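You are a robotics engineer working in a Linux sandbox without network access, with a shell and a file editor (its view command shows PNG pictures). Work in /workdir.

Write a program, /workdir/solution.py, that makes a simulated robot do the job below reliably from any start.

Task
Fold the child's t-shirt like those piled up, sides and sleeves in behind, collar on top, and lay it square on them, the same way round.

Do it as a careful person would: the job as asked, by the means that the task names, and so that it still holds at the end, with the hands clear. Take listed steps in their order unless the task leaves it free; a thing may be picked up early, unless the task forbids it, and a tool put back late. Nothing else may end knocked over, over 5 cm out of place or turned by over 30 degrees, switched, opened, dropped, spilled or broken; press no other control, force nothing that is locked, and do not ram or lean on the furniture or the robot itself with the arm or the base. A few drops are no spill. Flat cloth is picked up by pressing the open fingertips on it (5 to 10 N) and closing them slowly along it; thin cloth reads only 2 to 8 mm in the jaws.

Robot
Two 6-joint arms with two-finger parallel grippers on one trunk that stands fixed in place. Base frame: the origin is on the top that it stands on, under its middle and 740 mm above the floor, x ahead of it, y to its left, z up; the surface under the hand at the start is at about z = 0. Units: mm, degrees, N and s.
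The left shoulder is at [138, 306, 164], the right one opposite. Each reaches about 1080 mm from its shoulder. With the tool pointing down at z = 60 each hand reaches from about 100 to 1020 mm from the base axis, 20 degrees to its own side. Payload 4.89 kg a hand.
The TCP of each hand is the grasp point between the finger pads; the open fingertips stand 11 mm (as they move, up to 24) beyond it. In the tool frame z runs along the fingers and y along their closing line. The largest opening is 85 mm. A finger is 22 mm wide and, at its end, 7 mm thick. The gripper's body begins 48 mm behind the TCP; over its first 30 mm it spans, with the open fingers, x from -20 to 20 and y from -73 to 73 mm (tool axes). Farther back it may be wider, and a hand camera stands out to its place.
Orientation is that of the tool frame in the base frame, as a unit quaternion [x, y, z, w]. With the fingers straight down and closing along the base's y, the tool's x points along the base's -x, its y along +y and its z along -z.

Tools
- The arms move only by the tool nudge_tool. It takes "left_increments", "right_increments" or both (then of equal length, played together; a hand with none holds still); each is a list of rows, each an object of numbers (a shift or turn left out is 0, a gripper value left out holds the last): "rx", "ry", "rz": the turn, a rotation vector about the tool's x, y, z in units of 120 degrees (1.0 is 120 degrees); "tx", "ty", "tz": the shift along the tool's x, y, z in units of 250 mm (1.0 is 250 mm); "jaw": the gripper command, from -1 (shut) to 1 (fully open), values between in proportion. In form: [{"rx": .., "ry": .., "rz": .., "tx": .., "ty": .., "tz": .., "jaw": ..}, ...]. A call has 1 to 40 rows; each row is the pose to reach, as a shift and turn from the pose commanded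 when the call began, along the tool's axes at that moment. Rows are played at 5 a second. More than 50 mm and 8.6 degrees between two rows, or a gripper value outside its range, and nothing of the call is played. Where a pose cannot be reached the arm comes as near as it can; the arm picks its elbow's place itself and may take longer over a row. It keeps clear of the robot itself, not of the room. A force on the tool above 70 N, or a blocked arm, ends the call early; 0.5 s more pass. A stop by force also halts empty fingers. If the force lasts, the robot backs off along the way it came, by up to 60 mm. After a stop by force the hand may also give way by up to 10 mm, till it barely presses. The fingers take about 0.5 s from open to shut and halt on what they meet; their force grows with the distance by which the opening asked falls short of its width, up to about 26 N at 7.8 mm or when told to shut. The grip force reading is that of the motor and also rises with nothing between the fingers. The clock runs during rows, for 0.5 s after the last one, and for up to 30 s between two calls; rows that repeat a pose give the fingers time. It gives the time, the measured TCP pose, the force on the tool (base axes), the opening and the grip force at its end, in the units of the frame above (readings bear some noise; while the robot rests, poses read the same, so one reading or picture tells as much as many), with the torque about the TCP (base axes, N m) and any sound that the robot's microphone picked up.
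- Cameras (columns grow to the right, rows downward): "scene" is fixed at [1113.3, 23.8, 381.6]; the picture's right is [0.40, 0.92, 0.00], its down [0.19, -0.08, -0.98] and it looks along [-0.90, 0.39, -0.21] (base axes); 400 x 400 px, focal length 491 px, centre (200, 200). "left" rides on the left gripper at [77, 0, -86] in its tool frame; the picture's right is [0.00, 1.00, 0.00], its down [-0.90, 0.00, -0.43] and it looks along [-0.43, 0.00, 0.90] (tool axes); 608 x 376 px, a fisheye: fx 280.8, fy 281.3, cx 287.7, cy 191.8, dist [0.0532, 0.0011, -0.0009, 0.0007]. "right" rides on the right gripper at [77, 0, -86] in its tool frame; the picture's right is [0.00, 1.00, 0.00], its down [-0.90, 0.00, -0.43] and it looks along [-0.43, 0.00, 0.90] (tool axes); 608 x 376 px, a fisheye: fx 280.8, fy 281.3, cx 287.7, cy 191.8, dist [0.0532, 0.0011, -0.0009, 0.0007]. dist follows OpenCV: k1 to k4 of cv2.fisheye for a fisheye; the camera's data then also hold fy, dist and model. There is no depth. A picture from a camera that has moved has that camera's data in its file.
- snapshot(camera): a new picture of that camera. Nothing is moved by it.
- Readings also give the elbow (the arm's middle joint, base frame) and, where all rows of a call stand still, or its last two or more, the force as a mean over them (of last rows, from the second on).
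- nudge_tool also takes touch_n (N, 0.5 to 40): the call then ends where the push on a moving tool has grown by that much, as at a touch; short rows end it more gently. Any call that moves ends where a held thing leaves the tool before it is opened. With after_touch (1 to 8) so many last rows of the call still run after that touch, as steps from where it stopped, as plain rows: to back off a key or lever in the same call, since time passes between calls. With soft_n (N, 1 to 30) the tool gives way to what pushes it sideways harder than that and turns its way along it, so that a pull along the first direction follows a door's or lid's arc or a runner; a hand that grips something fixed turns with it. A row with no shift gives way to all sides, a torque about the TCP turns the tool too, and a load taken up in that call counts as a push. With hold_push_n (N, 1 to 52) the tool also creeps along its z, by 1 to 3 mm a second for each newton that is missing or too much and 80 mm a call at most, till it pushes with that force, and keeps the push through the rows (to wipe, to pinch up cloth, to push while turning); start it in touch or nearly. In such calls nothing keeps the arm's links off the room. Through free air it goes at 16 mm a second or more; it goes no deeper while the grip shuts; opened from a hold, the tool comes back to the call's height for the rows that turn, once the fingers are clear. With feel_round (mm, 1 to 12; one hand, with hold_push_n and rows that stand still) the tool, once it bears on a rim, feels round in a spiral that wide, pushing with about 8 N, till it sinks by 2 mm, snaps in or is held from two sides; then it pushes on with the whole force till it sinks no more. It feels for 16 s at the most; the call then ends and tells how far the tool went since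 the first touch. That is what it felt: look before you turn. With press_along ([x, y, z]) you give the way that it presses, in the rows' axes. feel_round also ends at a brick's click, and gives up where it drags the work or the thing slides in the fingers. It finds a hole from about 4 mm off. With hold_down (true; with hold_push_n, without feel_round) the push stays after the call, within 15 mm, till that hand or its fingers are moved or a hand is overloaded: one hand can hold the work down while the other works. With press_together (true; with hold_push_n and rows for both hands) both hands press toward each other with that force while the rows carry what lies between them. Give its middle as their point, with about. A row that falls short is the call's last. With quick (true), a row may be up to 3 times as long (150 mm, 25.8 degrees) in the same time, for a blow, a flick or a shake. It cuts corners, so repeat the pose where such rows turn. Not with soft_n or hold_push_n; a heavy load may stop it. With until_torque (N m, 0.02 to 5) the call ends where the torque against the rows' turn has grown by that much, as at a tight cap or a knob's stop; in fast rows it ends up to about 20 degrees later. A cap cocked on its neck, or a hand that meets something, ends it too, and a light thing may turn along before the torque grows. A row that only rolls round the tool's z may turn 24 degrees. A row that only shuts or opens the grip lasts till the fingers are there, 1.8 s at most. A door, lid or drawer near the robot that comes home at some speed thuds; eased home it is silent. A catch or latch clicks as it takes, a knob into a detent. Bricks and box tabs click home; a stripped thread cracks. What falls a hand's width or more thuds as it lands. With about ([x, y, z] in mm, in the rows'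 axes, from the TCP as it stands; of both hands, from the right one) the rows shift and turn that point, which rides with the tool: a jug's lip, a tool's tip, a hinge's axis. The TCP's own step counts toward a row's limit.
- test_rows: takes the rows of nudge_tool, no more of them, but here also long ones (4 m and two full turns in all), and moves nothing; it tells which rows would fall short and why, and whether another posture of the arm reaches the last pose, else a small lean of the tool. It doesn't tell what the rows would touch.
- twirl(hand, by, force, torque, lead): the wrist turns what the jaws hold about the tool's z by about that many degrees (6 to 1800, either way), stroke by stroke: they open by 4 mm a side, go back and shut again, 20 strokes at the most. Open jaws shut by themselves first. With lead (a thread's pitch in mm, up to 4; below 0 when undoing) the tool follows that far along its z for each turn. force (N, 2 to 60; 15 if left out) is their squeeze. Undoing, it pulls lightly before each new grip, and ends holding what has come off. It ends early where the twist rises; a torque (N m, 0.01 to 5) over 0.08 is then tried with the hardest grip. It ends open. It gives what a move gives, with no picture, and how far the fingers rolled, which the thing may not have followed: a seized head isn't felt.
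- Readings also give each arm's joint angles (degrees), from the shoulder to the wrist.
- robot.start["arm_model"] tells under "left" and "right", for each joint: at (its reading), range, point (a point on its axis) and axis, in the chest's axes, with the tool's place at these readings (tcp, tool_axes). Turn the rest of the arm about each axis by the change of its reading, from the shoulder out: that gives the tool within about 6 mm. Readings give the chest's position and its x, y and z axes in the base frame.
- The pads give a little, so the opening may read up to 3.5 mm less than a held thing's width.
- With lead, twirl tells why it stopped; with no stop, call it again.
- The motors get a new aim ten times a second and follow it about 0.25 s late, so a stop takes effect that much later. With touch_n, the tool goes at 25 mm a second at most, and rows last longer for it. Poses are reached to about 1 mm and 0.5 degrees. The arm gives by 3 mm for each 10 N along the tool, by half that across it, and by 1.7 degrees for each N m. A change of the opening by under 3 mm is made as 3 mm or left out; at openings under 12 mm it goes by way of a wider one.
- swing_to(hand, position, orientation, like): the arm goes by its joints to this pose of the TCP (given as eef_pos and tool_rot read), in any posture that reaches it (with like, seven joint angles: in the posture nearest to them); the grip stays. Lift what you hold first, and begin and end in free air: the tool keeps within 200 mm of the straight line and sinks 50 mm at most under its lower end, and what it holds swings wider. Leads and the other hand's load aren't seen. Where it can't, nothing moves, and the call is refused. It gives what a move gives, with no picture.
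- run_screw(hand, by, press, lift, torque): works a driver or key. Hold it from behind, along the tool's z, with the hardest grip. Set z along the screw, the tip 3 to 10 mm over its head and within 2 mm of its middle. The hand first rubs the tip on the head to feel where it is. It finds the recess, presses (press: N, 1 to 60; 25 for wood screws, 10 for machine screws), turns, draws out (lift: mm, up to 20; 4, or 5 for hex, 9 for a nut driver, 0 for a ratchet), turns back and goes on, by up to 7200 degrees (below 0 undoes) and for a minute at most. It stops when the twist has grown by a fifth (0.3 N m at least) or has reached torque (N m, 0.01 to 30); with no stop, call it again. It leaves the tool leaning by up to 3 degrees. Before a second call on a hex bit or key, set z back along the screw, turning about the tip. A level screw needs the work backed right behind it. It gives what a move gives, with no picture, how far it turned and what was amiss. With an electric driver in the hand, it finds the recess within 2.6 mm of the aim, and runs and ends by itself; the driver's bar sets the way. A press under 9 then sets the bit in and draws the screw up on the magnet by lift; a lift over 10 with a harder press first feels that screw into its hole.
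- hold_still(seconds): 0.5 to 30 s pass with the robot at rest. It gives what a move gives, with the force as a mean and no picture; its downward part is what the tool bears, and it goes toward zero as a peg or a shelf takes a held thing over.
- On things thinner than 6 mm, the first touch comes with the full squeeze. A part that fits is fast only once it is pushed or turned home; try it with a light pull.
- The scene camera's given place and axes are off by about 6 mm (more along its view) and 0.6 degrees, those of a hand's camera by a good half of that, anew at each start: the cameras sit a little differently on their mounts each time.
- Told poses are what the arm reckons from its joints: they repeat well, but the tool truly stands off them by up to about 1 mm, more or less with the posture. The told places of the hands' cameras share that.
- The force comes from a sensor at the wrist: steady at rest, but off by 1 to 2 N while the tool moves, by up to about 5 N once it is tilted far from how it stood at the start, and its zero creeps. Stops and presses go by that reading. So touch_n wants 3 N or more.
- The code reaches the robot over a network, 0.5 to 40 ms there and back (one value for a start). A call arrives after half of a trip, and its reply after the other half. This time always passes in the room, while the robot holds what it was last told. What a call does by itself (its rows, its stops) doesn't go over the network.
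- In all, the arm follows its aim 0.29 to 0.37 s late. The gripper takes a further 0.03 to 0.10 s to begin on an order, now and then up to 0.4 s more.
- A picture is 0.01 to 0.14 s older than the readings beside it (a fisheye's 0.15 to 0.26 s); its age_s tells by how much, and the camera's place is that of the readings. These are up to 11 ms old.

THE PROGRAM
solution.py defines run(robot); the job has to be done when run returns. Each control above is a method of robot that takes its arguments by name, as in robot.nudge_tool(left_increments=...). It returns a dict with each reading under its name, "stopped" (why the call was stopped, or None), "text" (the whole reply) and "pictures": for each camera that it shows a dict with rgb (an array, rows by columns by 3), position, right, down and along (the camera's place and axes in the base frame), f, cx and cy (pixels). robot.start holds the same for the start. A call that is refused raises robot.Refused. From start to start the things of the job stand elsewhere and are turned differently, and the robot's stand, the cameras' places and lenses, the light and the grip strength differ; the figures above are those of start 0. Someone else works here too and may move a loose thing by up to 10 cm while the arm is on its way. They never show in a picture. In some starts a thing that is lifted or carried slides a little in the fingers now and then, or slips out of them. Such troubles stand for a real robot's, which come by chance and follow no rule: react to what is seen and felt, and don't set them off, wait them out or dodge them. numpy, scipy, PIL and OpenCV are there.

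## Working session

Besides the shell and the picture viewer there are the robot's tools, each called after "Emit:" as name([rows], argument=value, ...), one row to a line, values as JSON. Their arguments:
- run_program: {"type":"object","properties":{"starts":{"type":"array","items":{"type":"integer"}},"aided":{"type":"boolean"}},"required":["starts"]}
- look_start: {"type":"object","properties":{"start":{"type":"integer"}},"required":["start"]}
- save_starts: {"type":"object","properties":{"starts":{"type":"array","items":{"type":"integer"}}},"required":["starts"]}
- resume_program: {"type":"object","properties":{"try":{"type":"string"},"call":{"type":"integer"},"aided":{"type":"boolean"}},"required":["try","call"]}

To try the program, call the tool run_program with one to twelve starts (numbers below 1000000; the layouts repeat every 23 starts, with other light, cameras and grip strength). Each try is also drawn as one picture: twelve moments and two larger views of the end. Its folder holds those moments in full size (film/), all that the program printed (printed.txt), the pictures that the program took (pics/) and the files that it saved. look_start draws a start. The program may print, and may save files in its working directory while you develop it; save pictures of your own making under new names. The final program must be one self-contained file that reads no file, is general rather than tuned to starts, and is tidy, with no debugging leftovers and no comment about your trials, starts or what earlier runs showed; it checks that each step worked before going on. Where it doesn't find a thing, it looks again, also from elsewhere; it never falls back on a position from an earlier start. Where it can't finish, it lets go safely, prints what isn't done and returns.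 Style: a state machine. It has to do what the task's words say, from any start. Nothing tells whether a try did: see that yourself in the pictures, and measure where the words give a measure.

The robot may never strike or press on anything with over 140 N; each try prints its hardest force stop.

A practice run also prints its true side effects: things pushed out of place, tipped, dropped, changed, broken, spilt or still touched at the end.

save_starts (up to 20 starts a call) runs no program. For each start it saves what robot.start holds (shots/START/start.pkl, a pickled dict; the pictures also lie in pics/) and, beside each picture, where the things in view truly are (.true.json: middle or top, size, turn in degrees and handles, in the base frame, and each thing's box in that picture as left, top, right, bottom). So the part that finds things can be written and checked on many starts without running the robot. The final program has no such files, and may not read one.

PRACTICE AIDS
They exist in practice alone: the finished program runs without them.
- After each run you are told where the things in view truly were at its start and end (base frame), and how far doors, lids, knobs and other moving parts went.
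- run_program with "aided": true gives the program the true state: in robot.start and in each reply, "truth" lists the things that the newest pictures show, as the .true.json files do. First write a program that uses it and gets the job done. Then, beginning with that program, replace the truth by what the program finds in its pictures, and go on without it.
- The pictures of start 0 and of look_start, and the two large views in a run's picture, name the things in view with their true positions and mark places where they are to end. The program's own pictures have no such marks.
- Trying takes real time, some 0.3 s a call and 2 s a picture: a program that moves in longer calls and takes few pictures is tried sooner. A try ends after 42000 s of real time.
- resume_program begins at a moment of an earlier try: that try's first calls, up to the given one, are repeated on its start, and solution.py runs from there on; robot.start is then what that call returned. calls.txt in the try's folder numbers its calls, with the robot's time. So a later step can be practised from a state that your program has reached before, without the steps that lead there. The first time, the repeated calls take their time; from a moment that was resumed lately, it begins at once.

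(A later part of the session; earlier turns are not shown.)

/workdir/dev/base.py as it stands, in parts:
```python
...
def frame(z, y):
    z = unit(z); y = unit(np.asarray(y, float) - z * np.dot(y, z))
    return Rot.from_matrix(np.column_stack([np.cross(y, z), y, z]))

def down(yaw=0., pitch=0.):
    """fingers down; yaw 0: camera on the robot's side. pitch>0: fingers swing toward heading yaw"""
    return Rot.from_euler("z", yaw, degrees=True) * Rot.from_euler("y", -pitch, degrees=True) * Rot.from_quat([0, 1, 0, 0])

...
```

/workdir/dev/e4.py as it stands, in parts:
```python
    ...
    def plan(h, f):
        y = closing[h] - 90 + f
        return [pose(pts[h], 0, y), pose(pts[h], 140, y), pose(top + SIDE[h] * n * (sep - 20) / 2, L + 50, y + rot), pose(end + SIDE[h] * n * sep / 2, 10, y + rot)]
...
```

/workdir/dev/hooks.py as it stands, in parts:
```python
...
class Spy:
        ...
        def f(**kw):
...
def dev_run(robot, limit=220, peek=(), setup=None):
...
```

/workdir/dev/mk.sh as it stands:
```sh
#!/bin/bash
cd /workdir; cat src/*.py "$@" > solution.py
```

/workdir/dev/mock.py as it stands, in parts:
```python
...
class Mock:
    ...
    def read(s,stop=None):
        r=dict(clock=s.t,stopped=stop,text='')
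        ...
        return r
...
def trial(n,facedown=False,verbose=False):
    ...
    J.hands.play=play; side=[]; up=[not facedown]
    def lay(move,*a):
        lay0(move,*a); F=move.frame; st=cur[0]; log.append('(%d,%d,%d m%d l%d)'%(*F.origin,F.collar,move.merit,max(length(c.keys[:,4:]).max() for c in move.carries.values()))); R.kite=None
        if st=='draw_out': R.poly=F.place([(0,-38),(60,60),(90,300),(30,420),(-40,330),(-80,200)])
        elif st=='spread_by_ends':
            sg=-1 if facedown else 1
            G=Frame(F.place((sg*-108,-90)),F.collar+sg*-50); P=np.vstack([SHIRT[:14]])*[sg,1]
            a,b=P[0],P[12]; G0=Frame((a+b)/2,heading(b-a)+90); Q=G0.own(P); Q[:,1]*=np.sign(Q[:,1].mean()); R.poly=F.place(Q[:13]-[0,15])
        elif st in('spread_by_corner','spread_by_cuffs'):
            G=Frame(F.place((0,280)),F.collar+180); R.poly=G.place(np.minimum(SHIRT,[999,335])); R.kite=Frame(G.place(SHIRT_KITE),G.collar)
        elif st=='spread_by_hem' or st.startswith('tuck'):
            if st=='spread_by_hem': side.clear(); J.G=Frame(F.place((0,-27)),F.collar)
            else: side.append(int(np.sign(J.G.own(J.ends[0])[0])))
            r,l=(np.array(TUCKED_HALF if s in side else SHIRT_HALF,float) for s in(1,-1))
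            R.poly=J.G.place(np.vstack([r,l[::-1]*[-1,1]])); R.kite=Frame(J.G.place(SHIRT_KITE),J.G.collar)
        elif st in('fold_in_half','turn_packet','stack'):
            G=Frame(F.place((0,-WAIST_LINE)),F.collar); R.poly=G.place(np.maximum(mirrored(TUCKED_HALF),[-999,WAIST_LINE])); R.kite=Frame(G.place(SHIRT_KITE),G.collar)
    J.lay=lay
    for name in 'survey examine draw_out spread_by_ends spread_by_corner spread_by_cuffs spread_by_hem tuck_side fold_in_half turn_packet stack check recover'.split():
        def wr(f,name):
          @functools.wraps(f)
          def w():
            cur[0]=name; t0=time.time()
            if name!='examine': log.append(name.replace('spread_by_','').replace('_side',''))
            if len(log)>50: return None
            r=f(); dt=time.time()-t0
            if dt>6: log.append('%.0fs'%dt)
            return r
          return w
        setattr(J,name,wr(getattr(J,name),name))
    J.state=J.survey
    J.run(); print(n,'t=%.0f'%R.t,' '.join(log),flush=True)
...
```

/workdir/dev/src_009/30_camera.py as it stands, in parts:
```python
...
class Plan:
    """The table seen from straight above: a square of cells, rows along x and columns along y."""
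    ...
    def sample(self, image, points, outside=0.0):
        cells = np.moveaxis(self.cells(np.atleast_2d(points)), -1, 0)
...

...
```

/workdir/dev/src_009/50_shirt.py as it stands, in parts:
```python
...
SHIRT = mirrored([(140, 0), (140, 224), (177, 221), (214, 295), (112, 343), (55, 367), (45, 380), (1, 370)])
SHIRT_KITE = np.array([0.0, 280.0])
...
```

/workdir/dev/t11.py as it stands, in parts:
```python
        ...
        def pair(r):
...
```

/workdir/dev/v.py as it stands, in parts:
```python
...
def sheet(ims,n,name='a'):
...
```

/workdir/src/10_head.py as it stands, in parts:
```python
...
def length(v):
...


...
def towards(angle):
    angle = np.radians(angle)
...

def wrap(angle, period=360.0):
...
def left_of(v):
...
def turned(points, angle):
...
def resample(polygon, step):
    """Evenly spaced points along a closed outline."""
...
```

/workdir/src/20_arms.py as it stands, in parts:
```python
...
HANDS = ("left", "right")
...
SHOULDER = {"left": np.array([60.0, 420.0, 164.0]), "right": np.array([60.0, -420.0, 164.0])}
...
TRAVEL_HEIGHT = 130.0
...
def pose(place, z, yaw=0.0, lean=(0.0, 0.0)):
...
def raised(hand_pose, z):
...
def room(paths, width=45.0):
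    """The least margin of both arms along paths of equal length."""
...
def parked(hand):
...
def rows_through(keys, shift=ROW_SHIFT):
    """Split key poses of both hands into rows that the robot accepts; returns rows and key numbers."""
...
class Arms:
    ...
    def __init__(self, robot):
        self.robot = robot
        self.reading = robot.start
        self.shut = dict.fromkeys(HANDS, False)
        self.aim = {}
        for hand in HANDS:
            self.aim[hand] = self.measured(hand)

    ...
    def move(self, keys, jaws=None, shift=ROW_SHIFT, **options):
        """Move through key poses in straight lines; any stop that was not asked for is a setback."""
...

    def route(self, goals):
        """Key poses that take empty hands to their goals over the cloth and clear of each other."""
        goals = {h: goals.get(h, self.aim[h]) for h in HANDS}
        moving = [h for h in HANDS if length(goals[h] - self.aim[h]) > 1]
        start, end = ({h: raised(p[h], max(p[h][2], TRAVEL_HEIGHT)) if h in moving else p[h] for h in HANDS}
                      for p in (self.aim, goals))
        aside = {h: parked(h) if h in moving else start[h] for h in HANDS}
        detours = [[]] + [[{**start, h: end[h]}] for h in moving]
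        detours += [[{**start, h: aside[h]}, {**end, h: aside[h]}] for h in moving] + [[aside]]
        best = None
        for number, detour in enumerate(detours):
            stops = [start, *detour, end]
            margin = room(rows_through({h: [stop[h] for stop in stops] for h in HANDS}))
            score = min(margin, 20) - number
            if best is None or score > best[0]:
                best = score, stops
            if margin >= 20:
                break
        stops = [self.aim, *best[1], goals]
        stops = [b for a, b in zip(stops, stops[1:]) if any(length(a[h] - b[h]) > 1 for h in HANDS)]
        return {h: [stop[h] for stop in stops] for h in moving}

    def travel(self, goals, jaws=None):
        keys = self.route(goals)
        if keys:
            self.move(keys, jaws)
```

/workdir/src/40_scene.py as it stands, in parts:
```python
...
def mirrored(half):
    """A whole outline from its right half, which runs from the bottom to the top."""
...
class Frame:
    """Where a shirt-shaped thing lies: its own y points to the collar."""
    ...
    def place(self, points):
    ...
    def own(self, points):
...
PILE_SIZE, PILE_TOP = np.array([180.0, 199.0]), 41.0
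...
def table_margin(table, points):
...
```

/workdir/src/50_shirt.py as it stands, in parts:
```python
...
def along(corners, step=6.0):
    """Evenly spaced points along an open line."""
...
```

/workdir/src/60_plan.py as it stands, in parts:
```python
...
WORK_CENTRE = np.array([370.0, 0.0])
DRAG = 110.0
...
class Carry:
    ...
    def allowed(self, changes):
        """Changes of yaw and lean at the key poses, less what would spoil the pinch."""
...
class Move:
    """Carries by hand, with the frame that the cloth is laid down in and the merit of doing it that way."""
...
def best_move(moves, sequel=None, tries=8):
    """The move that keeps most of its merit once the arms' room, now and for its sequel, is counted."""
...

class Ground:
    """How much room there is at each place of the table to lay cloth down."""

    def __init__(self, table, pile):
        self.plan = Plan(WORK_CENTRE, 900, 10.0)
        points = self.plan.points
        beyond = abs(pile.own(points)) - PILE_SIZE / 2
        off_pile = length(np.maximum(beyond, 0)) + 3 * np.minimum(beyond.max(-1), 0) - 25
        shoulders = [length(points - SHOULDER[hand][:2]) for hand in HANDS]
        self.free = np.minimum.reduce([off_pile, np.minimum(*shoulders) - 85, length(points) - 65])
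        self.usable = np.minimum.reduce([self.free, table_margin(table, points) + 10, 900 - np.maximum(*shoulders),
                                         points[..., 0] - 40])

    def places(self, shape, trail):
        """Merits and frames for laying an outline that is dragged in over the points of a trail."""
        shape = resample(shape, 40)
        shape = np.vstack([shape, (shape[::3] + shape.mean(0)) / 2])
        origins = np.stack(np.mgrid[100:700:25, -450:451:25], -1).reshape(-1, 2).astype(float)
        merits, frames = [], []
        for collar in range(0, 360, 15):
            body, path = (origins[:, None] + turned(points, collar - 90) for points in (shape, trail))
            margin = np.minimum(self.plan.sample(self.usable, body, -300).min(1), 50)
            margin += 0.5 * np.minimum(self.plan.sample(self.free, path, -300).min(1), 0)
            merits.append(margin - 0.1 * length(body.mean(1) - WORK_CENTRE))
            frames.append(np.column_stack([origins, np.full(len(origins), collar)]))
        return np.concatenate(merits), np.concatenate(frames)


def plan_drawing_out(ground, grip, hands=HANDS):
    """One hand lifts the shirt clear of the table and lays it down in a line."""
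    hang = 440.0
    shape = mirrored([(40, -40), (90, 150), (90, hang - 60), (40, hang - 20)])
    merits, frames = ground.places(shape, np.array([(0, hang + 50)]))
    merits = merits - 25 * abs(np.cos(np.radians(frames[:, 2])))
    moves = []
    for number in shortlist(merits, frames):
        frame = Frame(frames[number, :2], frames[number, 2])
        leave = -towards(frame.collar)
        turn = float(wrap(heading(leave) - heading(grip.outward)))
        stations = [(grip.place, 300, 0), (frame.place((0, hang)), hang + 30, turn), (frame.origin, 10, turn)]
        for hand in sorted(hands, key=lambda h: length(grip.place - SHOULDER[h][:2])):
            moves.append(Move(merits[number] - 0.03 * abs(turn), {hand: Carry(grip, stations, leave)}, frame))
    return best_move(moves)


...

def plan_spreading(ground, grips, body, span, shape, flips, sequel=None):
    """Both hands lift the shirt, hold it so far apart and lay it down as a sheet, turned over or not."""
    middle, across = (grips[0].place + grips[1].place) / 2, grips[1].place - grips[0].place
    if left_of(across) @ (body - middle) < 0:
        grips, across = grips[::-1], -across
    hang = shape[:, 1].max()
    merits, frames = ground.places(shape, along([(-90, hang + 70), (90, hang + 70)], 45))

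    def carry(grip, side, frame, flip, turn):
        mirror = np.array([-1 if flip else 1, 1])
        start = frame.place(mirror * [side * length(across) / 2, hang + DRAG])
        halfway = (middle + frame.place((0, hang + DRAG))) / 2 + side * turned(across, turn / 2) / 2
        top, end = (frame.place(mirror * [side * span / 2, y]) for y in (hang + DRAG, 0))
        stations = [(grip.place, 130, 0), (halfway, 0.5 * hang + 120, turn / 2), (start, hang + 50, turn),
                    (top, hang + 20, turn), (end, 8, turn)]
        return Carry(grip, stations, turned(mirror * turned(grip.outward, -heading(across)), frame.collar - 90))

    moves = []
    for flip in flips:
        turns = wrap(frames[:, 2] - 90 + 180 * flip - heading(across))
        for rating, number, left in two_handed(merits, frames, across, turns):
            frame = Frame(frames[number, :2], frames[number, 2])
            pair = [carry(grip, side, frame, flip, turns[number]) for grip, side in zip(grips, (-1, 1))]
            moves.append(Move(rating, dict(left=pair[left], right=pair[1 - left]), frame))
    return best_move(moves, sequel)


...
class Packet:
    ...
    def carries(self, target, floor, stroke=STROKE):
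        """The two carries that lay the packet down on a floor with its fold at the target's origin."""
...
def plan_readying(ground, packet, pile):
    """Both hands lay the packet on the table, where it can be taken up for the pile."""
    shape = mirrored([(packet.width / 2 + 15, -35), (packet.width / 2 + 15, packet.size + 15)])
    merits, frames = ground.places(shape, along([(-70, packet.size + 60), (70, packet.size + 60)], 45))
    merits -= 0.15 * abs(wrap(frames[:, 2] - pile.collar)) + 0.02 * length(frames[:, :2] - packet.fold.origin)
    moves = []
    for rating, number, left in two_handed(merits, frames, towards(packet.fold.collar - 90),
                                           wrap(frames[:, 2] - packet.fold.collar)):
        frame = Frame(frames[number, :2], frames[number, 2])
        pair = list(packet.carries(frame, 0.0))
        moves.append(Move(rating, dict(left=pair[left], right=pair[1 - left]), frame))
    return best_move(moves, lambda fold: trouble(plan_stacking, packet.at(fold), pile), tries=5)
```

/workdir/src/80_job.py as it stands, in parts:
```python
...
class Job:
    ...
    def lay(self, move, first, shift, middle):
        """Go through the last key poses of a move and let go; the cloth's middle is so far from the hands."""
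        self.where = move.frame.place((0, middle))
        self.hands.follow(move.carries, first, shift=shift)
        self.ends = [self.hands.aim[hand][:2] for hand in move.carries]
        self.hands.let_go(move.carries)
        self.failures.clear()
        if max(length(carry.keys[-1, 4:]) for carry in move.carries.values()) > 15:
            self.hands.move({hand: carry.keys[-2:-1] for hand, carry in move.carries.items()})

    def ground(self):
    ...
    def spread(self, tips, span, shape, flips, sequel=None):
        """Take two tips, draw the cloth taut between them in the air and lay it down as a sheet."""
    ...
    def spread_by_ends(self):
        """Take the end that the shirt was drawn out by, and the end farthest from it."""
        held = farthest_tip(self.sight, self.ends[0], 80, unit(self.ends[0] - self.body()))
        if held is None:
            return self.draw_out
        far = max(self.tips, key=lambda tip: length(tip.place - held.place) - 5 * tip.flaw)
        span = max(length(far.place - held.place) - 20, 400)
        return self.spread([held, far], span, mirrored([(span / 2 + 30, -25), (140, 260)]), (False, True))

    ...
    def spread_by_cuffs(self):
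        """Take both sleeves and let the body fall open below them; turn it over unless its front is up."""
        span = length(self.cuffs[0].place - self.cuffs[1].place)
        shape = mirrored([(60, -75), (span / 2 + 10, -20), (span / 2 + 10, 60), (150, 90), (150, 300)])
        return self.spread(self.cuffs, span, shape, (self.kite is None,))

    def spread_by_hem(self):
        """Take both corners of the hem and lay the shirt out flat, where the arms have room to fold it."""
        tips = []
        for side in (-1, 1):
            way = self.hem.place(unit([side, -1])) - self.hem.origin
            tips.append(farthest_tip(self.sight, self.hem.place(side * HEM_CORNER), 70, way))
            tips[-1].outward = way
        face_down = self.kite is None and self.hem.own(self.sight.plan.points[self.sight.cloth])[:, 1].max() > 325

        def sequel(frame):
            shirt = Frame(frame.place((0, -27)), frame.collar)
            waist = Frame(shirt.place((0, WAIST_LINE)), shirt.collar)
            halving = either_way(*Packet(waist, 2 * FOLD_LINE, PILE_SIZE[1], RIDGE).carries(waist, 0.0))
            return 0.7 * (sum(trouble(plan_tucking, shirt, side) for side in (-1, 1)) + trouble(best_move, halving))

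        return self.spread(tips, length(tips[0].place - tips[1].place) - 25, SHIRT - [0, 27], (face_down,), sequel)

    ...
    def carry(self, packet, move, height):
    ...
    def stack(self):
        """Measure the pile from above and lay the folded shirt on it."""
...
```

```bash
cd /workdir; export OMP_NUM_THREADS=1; cat dev/m1.txt; pkill -f mock.py; python - <<'E'
p='src/60_plan.py'; s=open(p).read()
a=s.index("class Ground:"); b=s.index("def plan_drawing_out")
s=s[:a]+'''class Ground:
    """How much room there is at each place of the table to lay cloth down."""

    def __init__(self, table, pile):
        self.plan = Plan(WORK_CENTRE, 900, 10.0)
        points = self.plan.points
        beyond = abs(pile.own(points)) - PILE_SIZE / 2
        shoulders = [length(points - SHOULDER[hand][:2]) for hand in HANDS]
        self.off_pile = length(np.maximum(beyond, 0)) + 2 * np.minimum(beyond.max(-1), 0) - 20
        self.off_robot = np.minimum(np.minimum(*shoulders) - 80, length(points * [1, 1] * (points > [0, -1e9])) - 60)
        self.usable = np.minimum.reduce([self.off_pile, self.off_robot, table_margin(table, points) + 10,
                                         900 - np.maximum(*shoulders), points[..., 0] - 40])

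    def places(self, outline, reach, start):
        """Merits and frames for laying an outline with hands so far to each side, coming in from y = start."""
        body = resample(outline, 40)
        body = np.vstack([body, (body[::3] + body.mean(0)) / 2])
        grips = np.array([(-reach, -15), (reach, -15), (-reach, 40), (reach, 40)])
        trail = along([(-60, start - 40), (60, start - 40)], 40)
        swept = along([(-reach, 0), (-reach, start), (reach, start), (reach, 0)], 40)
        origins = np.stack(np.mgrid[100:700:25, -450:451:25], -1).reshape(-1, 2).astype(float)
        merits, frames = [], []
        for collar in range(0, 360, 15):
            def margin(field, points, enough=0):
                places = origins[:, None] + turned(points, collar - 90)
                return np.minimum(self.plan.sample(field, places, -300).min(1), enough)

            merits.append(margin(self.usable, body, 50) + 2 * margin(self.usable, grips)
                          + 0.5 * margin(self.off_pile, trail) + 4 * margin(self.off_robot, swept)
                          - 0.1 * length(origins + turned(body.mean(0), collar - 90) - WORK_CENTRE))
            frames.append(np.column_stack([origins, np.full(len(origins), collar)]))
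        return np.concatenate(merits), np.concatenate(frames)


'''+s[b:]
s=s.replace("length(points * [1, 1] * (points > [0, -1e9])) - 60","length(np.maximum(points, [0, -math.inf])) - 60")
s=s.replace("ground.places(shape, np.array([(0, hang + 50)]))","ground.places(shape, 10, hang + 40)")
s=s.replace("ground.places(shape, along([(-90, hang + 70), (90, hang + 70)], 45))","ground.places(shape, span / 2, hang + DRAG)")
s=s.replace("ground.places(shape, along([(-70, packet.size + 60), (70, packet.size + 60)], 45))","ground.places(shape, packet.width / 2, packet.size + 80)")
open(p,'w').write(s)
p='src/80_job.py'; s=open(p).read()
s=s.replace("mirrored([(span / 2 + 30, -25), (140, 260)])","mirrored([(span / 2 + 30, -25), (110, 260)])")
open(p,'w').write(s)
E
cd dev; (timeout 550 python mock.py 11 > m1.txt 2>&1 &) ; timeout 500 python mock.py 13 > m2.txt 2>&1; sleep 30; cat m1.txt m2.txt
```

```text
not done: the shirt is not folded and on the pile
13 t=403 survey draw_out (150,75,-75 m11 l2) ends (150,-225,15 m-39 l20) corner cuffs (300,50,0 m-117 l26) 11s 11s corner cuffs ROOM4:follow/spread (150,-100,-30 m-49 l35) hem (525,-50,135 m-69 l0) tuck (544,-69,134 m0 l0) corner cuffs (500,125,-135 m-93 l6) cuffs (500,125,-135 m-91 l4) cuffs (500,125,-135 m-91 l4) corner cuffs (300,50,0 m-90 l0) corner cuffs ROOM4:follow/spread (150,-100,-30 m-49 l35) hem (525,-50,135 m-69 l0) tuck (544,-69,134 m0 l0) corner cuffs (500,125,-135 m-93 l6) cuffs (500,125,-135 m-91 l4) cuffs (500,125,-135 m-91 l4) corner cuffs (300,50,0 m-90 l0) corner cuffs ROOM4:follow/spread (150,-100,-30 m-49 l35) hem
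```

```bash
cd /workdir; export OMP_NUM_THREADS=1; cat dev/m1.txt | cut -c1-600; pkill -f mock.py; python - <<'E'
p='src/60_plan.py'; s=open(p).read()
a=s.index("class Ground:"); b=s.index("def plan_drawing_out")
s=s[:a]+'''class Ground:
    """How much room there is at each place of the table to lay cloth down."""

    def __init__(self, table, pile):
        self.plan = Plan(WORK_CENTRE, 900, 10.0)
        points = self.plan.points
        beyond = abs(pile.own(points)) - PILE_SIZE / 2
        shoulders = [length(points - SHOULDER[hand][:2]) for hand in HANDS]
        self.off_pile = length(np.maximum(beyond, 0)) + np.minimum(beyond.max(-1), 0) - 15
        self.off_robot = np.minimum(np.minimum(*shoulders) - 80, length(np.maximum(points, [0, -math.inf])) - 60)
        self.usable = np.minimum.reduce([self.off_pile, self.off_robot, table_margin(table, points),
                                         900 - np.maximum(*shoulders), points[..., 0] + 30])

    def places(self, outline, reach, start):
        """The better frames, with merits, for laying an outline with hands so far to each side, from y = start."""
        rim = resample(outline, 40)
        body = np.vstack([rim, *(rim.mean(0) + part * (rim[::2] - rim.mean(0)) for part in (0.35, 0.7))])
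        grips = np.array([(-reach, -15), (reach, -15), (-reach, 40), (reach, 40)])
        trail = along([(-60, start - 40), (60, start - 40)], 40)
        swept = along([(-reach, 0), (-reach, start), (reach, start), (reach, 0)], 40)
        origins = np.stack(np.mgrid[80:700:20, -460:461:20], -1).reshape(-1, 2).astype(float)
        merits, frames = [], []
        for collar in range(0, 360, 15):
            def margins(field, points, enough=0):
                return np.minimum(self.plan.sample(field, origins[:, None] + turned(points, collar - 90), -300), enough)

            merits.append(margins(self.usable, rim, 50).min(1) + 8 * margins(self.usable, body).mean(1)
                          + 2 * margins(self.usable, grips).min(1) + 0.5 * margins(self.off_pile, trail).min(1)
                          + 4 * margins(self.off_robot, swept).min(1)
                          - 0.1 * length(origins + turned(rim.mean(0), collar - 90) - WORK_CENTRE))
            frames.append(np.column_stack([origins, np.full(len(origins), collar)]))
        merits, frames = np.concatenate(merits), np.concatenate(frames)
        better = merits > min(merits.max() - 45, 0)
        return merits[better], frames[better]


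'''+s[b:]
open(p,'w').write(s)
E
cd dev; cat > t15.py <<'E'
from v import *
import time
table=[(towards(45),468),(towards(-45),476)]
for n,pile in ((11,Frame((387,40),115)),(13,Frame((420,55),136))):
    G=Ground(table,pile)
    for name,shape,reach,start in (('draw',mirrored([(40, -40), (90, 150), (90, 380), (40, 420)]),10,480),
        ('ends',mirrored([(250, -25), (110, 260)]),220,370),
        ('cuffs',mirrored([(60, -75), (220, -20), (220, 60), (150, 90), (150, 300)]),210,410),
        ('hem',SHIRT-[0,27],125,463),('packet',mirrored([(103,-35),(103,214)]),88,280)):
        t0=time.time(); m,f=G.places(shape,reach,start); out=[]
        for c in np.unique(f[:,2]):
            k=np.nonzero(f[:,2]==c)[0]; k=k[np.argmax(m[k])]; out.append('(%d,%d,%d) %d'%(*f[k,:2],wrap(c),m[k]))
        print(n,name,'%.1fs'%(time.time()-t0),len(m),' '.join(out))
E
python t15.py
```

```text
spread_by_corner: the arms have no room for the move
draw_out: the arms have no room for the move
spread_by_corner: the arms have no room for the move
draw_out: the arms have no room for the move
spread_by_corner: the arms have no room for the move
draw_out: the arms have no room for the move
spread_by_corner: the arms have no room for the move
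draw_out: the arms have no room for the move
spread_by_corner: the arms have no room for the move
draw_out: the arms have no room for the move
not done: the shirt is not folded and on the pile
11 t=229 survey draw_out (150,50,-75 m0 l6) ends (125,-250,15 m-96 l60) corner cuffs recover draw_out recover draw_out (150,50,-75 m1 l6) ends (125,-250,15 m-96 l60) 7s corner cuffs recover draw_out recover draw_out (150,50,-75 m1 l6) ends (125,-250,15 m-96 l60) corner cuffs recover draw_out recover draw_out (150,50,-75 m1 l6) ends (125,-250,15 m-96 l60) 6s corner cuffs recover draw_out recover draw_out (150,50,-75 m1 l6) ends (125,-250,15 m-96 l60) corner cuffs recover draw_out recover draw_out (150,50,-75 m1 l6) ends
11 draw 0.4s 244 (100,-20,60) -33 (120,-20,75) -18 (160,-300,90) -13 (240,-260,105) -8 (280,-180,120) -14 (380,-240,135) -31 (400,-180,-180) -14 (420,-160,-165) -19 (200,160,-105) -19 (180,80,-90) -2 (140,100,-75) 11 (120,60,-60) -1 (100,40,-45) -30
11 ends 0.5s 53 (160,-200,0) -72 (120,-240,15) -63 (340,-280,135) -55 (300,-40,-120) -63 (200,-160,-105) -96 (200,-140,-90) -77 (100,-80,-30) -53 (80,-120,-15) -59
11 cuffs 0.5s 19 (240,-60,30) -82 (280,-60,45) -85 (120,-120,-30) -43 (100,-120,-15) -79
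11 hem 0.4s 41 (100,-320,60) -67 (140,-360,75) -65 (140,-20,-60) -30 (100,-80,-45) -31 (80,-120,-30) -61
11 packet 0.3s 539 (80,-200,0) 8 (80,-180,15) 5 (100,-200,30) 16 (160,-280,45) 15 (140,-280,60) 17 (140,-280,75) 9 (180,-260,90) 0 (220,-260,105) 10 (240,-260,120) 24 (260,-240,135) 25 (260,-240,150) 22 (260,-240,165) 12 (260,-200,-180) 8 (260,-140,-165) 8 (260,-120,-150) 16 (240,280,-135) 4 (200,-80,-120) 1 (180,-80,-105) 4 (180,-60,-90) -7 (180,-100,-75) 9 (160,-100,-60) 25 (140,-120,-45) 25 (100,-140,-30) 21 (80,-180,-15) 14
13 draw 0.4s 351 (100,-40,60) -23 (120,-120,75) -7 (160,-100,90) -2 (260,-300,105) 0 (320,-220,120) -5 (400,-200,135) -14 (420,-160,-180) -11 (420,-140,-165) -16 (240,120,-120) -23 (220,180,-105) -11 (180,80,-90) 10 (160,80,-75) 16 (120,80,-60) 10 (120,60,-45) -1
13 ends 0.4s 33 (160,-180,0) -46 (140,-220,15) -34 (360,-280,135) -33 (300,-40,-120) -26 (120,-100,-30) -19 (80,-100,-15) -6
13 cuffs 0.5s 19 (100,-100,-30) -19 (80,-120,-15) -42
13 hem 0.4s 79 (100,-280,45) -51 (120,-320,60) -38 (180,-320,75) -44 (200,-320,90) -49 (180,-20,-75) -44 (160,-20,-60) -22 (120,-60,-45) -21 (80,-120,-30) -36
13 packet 0.2s 876 (120,-180,0) 16 (120,-200,15) 19 (120,-200,30) 26 (160,-220,45) 28 (160,-240,60) 26 (180,-260,75) 25 (200,-260,90) 23 (240,-260,105) 17 (260,-240,120) 27 (300,-200,135) 30 (300,-200,150) 28 (300,-200,165) 17 (280,-180,-180) 16 (280,-140,-165) 22 (280,-120,-150) 26 (280,-80,-135) 29 (240,-80,-120) 26 (220,-80,-105) 25 (200,-80,-90) 20 (180,-80,-75) 18 (180,-80,-60) 28 (180,-80,-45) 30 (140,-100,-30) 28 (120,-140,-15) 26
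```

```bash
cd /workdir; export OMP_NUM_THREADS=1; python - <<'E'
p='src/60_plan.py'; s=open(p).read()
s=s.replace("""            merits.append(margins(self.usable, rim, 50).min(1) + 8 * margins(self.usable, body).mean(1)
""","""            under = margins(self.usable, body, 50)
            merits.append(under.min(1) + 8 * np.minimum(under, 0).mean(1)
""")
s=s.replace('''def plan_spreading(ground, grips, body, span, shape, flips, sequel=None):
    """Both hands lift the shirt, hold it so far apart and lay it down as a sheet, turned over or not."""''','''def plan_spreading(ground, grips, body, span, shape, flips, sequel=None):
    """Both hands lift the shirt, hold it so far apart and lay it down as a sheet.

    flips gives the merit of turning it over (True) and of not doing so (False), where these are allowed.
    """''')
s=s.replace("""    for flip in flips:
""","""    for flip, bonus in flips.items():
""").replace("moves.append(Move(rating, dict(left=pair[left], right=pair[1 - left]), frame))\n    return best_move(moves, sequel)","moves.append(Move(rating + bonus, dict(left=pair[left], right=pair[1 - left]), frame))\n    return best_move(moves, sequel)")
s=s.replace("ground.places(shape, span / 2, hang + DRAG)","ground.places(shape, span / 2 - 10, hang + DRAG)")
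open(p,'w').write(s)
p='src/80_job.py'; s=open(p).read()
s=s.replace("mirrored([(span / 2 + 30, -25), (110, 260)]), (False, True))","mirrored([(span / 2 + 15, -25), (100, 260)]), {False: 0, True: 0})")
s=s.replace("""        shape = mirrored([(60, -75), (span / 2 + 10, -20), (span / 2 + 10, 60), (150, 90), (150, 300)])
        return self.spread(self.cuffs, span, shape, (self.kite is None,))""","""        shape = mirrored([(50, -70), (span / 2, -15), (span / 2 - 30, 60), (140, 80), (140, 300)])
        turn_over = self.kite is None
        return self.spread(self.cuffs, span, shape, {turn_over: 0, not turn_over: -40})""")
s=s.replace("SHIRT - [0, 27], (face_down,), sequel)","SHIRT - [0, 27], {face_down: 0}, sequel)")
open(p,'w').write(s)
p='dev/mock.py'; s=open(p).read()
s=s.replace("""            G=Frame(F.place((0,280)),F.collar+180); R.poly=G.place(np.minimum(SHIRT,[999,335])); R.kite=Frame(G.place(SHIRT_KITE),G.collar)
""","""            G=Frame(F.place((0,280)),F.collar+180); R.poly=G.place(np.minimum(SHIRT,[999,335])); up[0]^=flipped(move)
            if up[0]: R.kite=Frame(G.place(SHIRT_KITE),G.collar)
""")
s=s.replace("""            R.poly=J.G.place(np.vstack([r,l[::-1]*[-1,1]])); R.kite=Frame(J.G.place(SHIRT_KITE),J.G.collar)
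""","""            R.poly=J.G.place(np.vstack([r,l[::-1]*[-1,1]]))
            if st=='spread_by_hem': up[0]^=flipped(move)
            if up[0]: R.kite=Frame(J.G.place(SHIRT_KITE),J.G.collar)
""")
s=s.replace("""    def lay(move,*a):
""","""    def flipped(move):
        l,r=move.carries['left'],move.carries['right']
        return bool((left_of(l.grip.place-r.grip.place)@(J.body()-l.grip.place)>0)!=(left_of(l.keys[-1,:2]-r.keys[-1,:2])@towards(move.frame.collar)>0))
    def lay(move,*a):
""")
s=s.replace("if len(log)>50","if len(log)>36").replace("R.kite=None\n        if st=='draw_out'","R.kite=None; print(st,log[-1],file=sys.stderr) if verbose else 0\n        if st in('draw_out','turn_about')").replace("stack check recover'","stack check recover turn_about'").replace("        setattr(J,name,wr(","        if hasattr(J,name): setattr(J,name,wr(")
open(p,'w').write(s)
E
cd dev; (timeout 550 python mock.py 11 11d > m1.txt 2>&1 &) ; timeout 550 python mock.py 13 13d > m2.txt 2>&1; sleep 15; cat m1.txt m2.txt
```

```text
spread_by_corner: the arms have no room for the move
draw_out: the arms have no room for the move
spread_by_corner: the arms have no room for the move
draw_out: the arms have no room for the move
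spread_by_corner: the arms have no room for the move
draw_out: the arms have no room for the move
not done: the shirt is not folded and on the pile
11 t=193 survey draw_out (140,100,-75 m1 l0) ends ROOM-1:lay/lay (120,-240,15 m-82 l40) 11s corner cuffs recover draw_out recover draw_out (140,100,-75 m3 l0) ends ROOM-1:lay/lay (120,-240,15 m-82 l40) 11s corner cuffs recover draw_out recover draw_out (140,100,-75 m3 l0) ends ROOM-1:lay/lay (120,-240,15 m-82 l40) 11s corner cuffs recover draw_out recover draw_out (140,100,-75 m3 l0) ends
spread_by_cuffs: the arms have no room for the move
tuck_side: the arms have no room for the move
spread_by_corner: the arms have no room for the move
spread_by_cuffs: the arms have no room for the move
not done: the shirt is not folded and on the pile
13 t=215 survey draw_out (160,80,-75 m7 l0) ends ROOM-26:lay/lay (100,-40,-30 m-43 l18) 8s hem ROOM1:follow/spread ROOM5:lay/lay (120,-60,-45 m-42 l22) cuffs recover hem ROOM1:lay/lay (200,-320,90 m-239 l56) 24s tuck (199,-346,89 m-19 l28) tuck recover corner cuffs recover draw_out (160,80,-75 m1 l6) ends ROOM-26:lay/lay (100,-40,-30 m-43 l18) 8s hem ROOM1:follow/spread ROOM5:lay/lay (120,-60,-45 m-42 l22) cuffs recover hem
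done: the shirt lies folded on the pile
13 t=154 survey draw_out (160,80,-75 m7 l0) ends ROOM-26:lay/lay (100,-40,-30 m-43 l18) 8s hem ROOM1:follow/spread ROOM5:lay/lay (120,-60,-45 m-42 l22) tuck (101,-40,-45 m-4 l5) tuck (101,-40,-45 m-3 l4) fold_in_half ROOM-1:lay/lay (160,-220,45 m-11 l13) 19s ROOM-2:travel/look stack (491,-14,135 m-11 l13) check
```

```bash
cd /workdir; export OMP_NUM_THREADS=1; pkill -f mock.py; python - <<'E'
p='src/20_arms.py'; s=open(p).read()
a=s.index("    def route(self, goals):"); b=s.index("    def travel(self")
s=s[:a]+'''    def route(self, goals):
        """Key poses that take empty hands to their goals over the cloth and clear of each other."""
        goals = {h: goals.get(h, self.aim[h]) for h in HANDS}
        moving = [h for h in HANDS if length(goals[h] - self.aim[h]) > 1]
        above, end = ({h: raised(p[h], max(p[h][2], TRAVEL_HEIGHT)) if h in moving else p[h] for h in HANDS}
                      for p in (self.aim, goals))
        ways_out = [[above]]
        if self.way_back:
            back = {**above, **{h: self.way_back[h] for h in moving if h in self.way_back}}
            ways_out += [[back], [above, back]]
        routes = []
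        for way_out in ways_out:
            start = way_out[-1]
            aside = {h: parked(h) if h in moving else start[h] for h in HANDS}
            detours = [[]] + [[{**start, h: end[h]}] for h in moving] + [[aside]]
            for hand in moving:
                upright = pose(start[hand] + 0.3 * (end[hand] - start[hand]) + [60, 0, 0, 0, 0, 0], 330, start[hand][3])
                detours += [[{**start, hand: aside[hand]}, {**end, hand: aside[hand]}],
                            [{**start, hand: aside[hand]}, aside], [{**start, hand: upright}]]
            routes += [[self.aim, *way_out, *detour, end, goals] for detour in detours]
        best = None
        for stops in sorted(routes, key=len):
            rows = rows_through({h: [stop[h] for stop in stops] for h in HANDS})
            margin = room(rows)
            score = min(margin, 20) - 0.1 * len(rows["left"])
            if best is None or score > best[0]:
                best = score, stops
            if margin >= 20:
                break
        stops = [b for a, b in zip(best[1], best[1][1:]) if any(length(a[h] - b[h]) > 1 for h in HANDS)]
        return {h: [stop[h] for stop in stops] for h in moving}

'''+s[b:]
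s=s.replace("""        self.aim = {}
        for hand in HANDS:""","""        self.aim, self.way_back = {}, {}
        for hand in HANDS:""")
s=s.replace("""        keys = self.route(goals)
        if keys:""","""        keys, self.way_back = self.route(goals), {}
        if keys:""")
open(p,'w').write(s)
p='src/80_job.py'; s=open(p).read()
s=s.replace("""        if max(length(carry.keys[-1, 4:]) for carry in move.carries.values()) > 15:
            self.hands.move({hand: carry.keys[-2:-1] for hand, carry in move.carries.items()})
""","""        self.hands.way_back = {hand: carry.keys[-2] for hand, carry in move.carries.items()}
""")
open(p,'w').write(s)
E
cd dev; (timeout 550 python mock.py 0 5 6 17 > m1.txt 2>&1 &) ; timeout 550 python mock.py 13d 18 22 > m2.txt 2>&1; sleep 20; cat m1.txt m2.txt
```

```text
done: the shirt lies folded on the pile
0 t=192 survey draw_out (340,-180,90 m45 l0) ends (280,-20,15 m48 l1) corner cuffs (240,100,-30 m44 l0) cuffs (460,120,-165 m37 l2) hem (160,0,15 m43 l0) tuck (134,-6,14 m0 l0) tuck (134,-6,14 m0 l0) fold_in_half (340,-80,75 m26 l2) 16s stack (775,216,131 m-8 l15) check
done: the shirt lies folded on the pile
5 t=187 survey draw_out (340,160,-90 m42 l0) ends (280,-80,45 m42 l1) corner cuffs (240,40,-30 m44 l0) cuffs (440,-160,120 m38 l11) hem (160,-20,-15 m38 l1) tuck (134,-12,-15 m0 l0) tuck (133,-12,-15 m0 l0) fold_in_half (300,-60,45 m25 l0) 8s stack (250,-565,40 m-22 l40) check
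done: the shirt lies folded on the pile
6 t=188 survey draw_out (300,140,-90 m39 l0) ends (280,-120,45 m41 l0) corner cuffs (220,0,-30 m38 l7) cuffs (460,-220,135 m33 l2) hem (240,-200,30 m33 l1) tuck (216,-213,29 m0 l0) tuck (216,-213,29 m0 l0) fold_in_half (280,-80,30 m8 l0) 8s stack ROOM5:follow/lay ROOM-2:lay/lay (318,-700,41 m-45 l54) check
done: the shirt lies folded on the pile
17 t=185 survey draw_out (340,180,-90 m45 l0) ends (280,20,-15 m48 l0) corner cuffs (260,40,-30 m46 l1) cuffs (460,-140,150 m40 l0) hem (160,0,-15 m42 l0) tuck (134,7,-15 m0 l0) tuck (133,7,-15 m0 l0) fold_in_half (300,-60,45 m2 l0) 20s stack ROOM2:lay/lay (200,-554,36 m-43 l49) check
done: the shirt lies folded on the pile
13 t=155 survey draw_out (160,80,-75 m7 l0) ends (100,-40,-30 m-43 l18) 7s hem ROOM1:follow/spread ROOM5:lay/lay (120,-60,-45 m-42 l22) tuck (101,-40,-45 m-4 l5) tuck (101,-40,-45 m-3 l4) fold_in_half ROOM-1:lay/lay (160,-220,45 m-11 l13) 17s stack (491,-14,135 m-11 l13) check
done: the shirt lies folded on the pile
18 t=190 survey draw_out (320,160,-90 m42 l0) ends (280,-80,45 m44 l0) corner cuffs (240,20,-30 m42 l3) cuffs (440,-160,120 m38 l11) hem (140,-20,-15 m38 l0) tuck (113,-12,-14 m0 l0) tuck (113,-12,-15 m0 l0) fold_in_half (280,-40,30 m17 l0) 8s stack (221,-560,47 m-25 l46) check
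done: the shirt lies folded on the pile
22 t=193 survey draw_out (320,140,-90 m40 l0) ends (280,-100,45 m42 l0) corner cuffs (220,20,-30 m40 l3) cuffs (440,-180,120 m36 l10) hem (400,60,-120 m30 l2) 8s tuck (413,83,-119 m0 l0) tuck (413,83,-120 m0 l0) fold_in_half (300,-60,45 m4 l10) 16s stack ROOM4:lay/lay (232,-586,56 m-26 l40) check
```

```bash
cd /workdir; cat > dev/b2.py <<'E'

def run(robot):
    dev_run(robot, 250, ("tuck_side", "fold_in_half", "stack"))
E
dev/mk.sh dev/hooks.py dev/b2.py; python -c "import ast;ast.parse(open('solution.py').read())"
```

```text
(no output)
```

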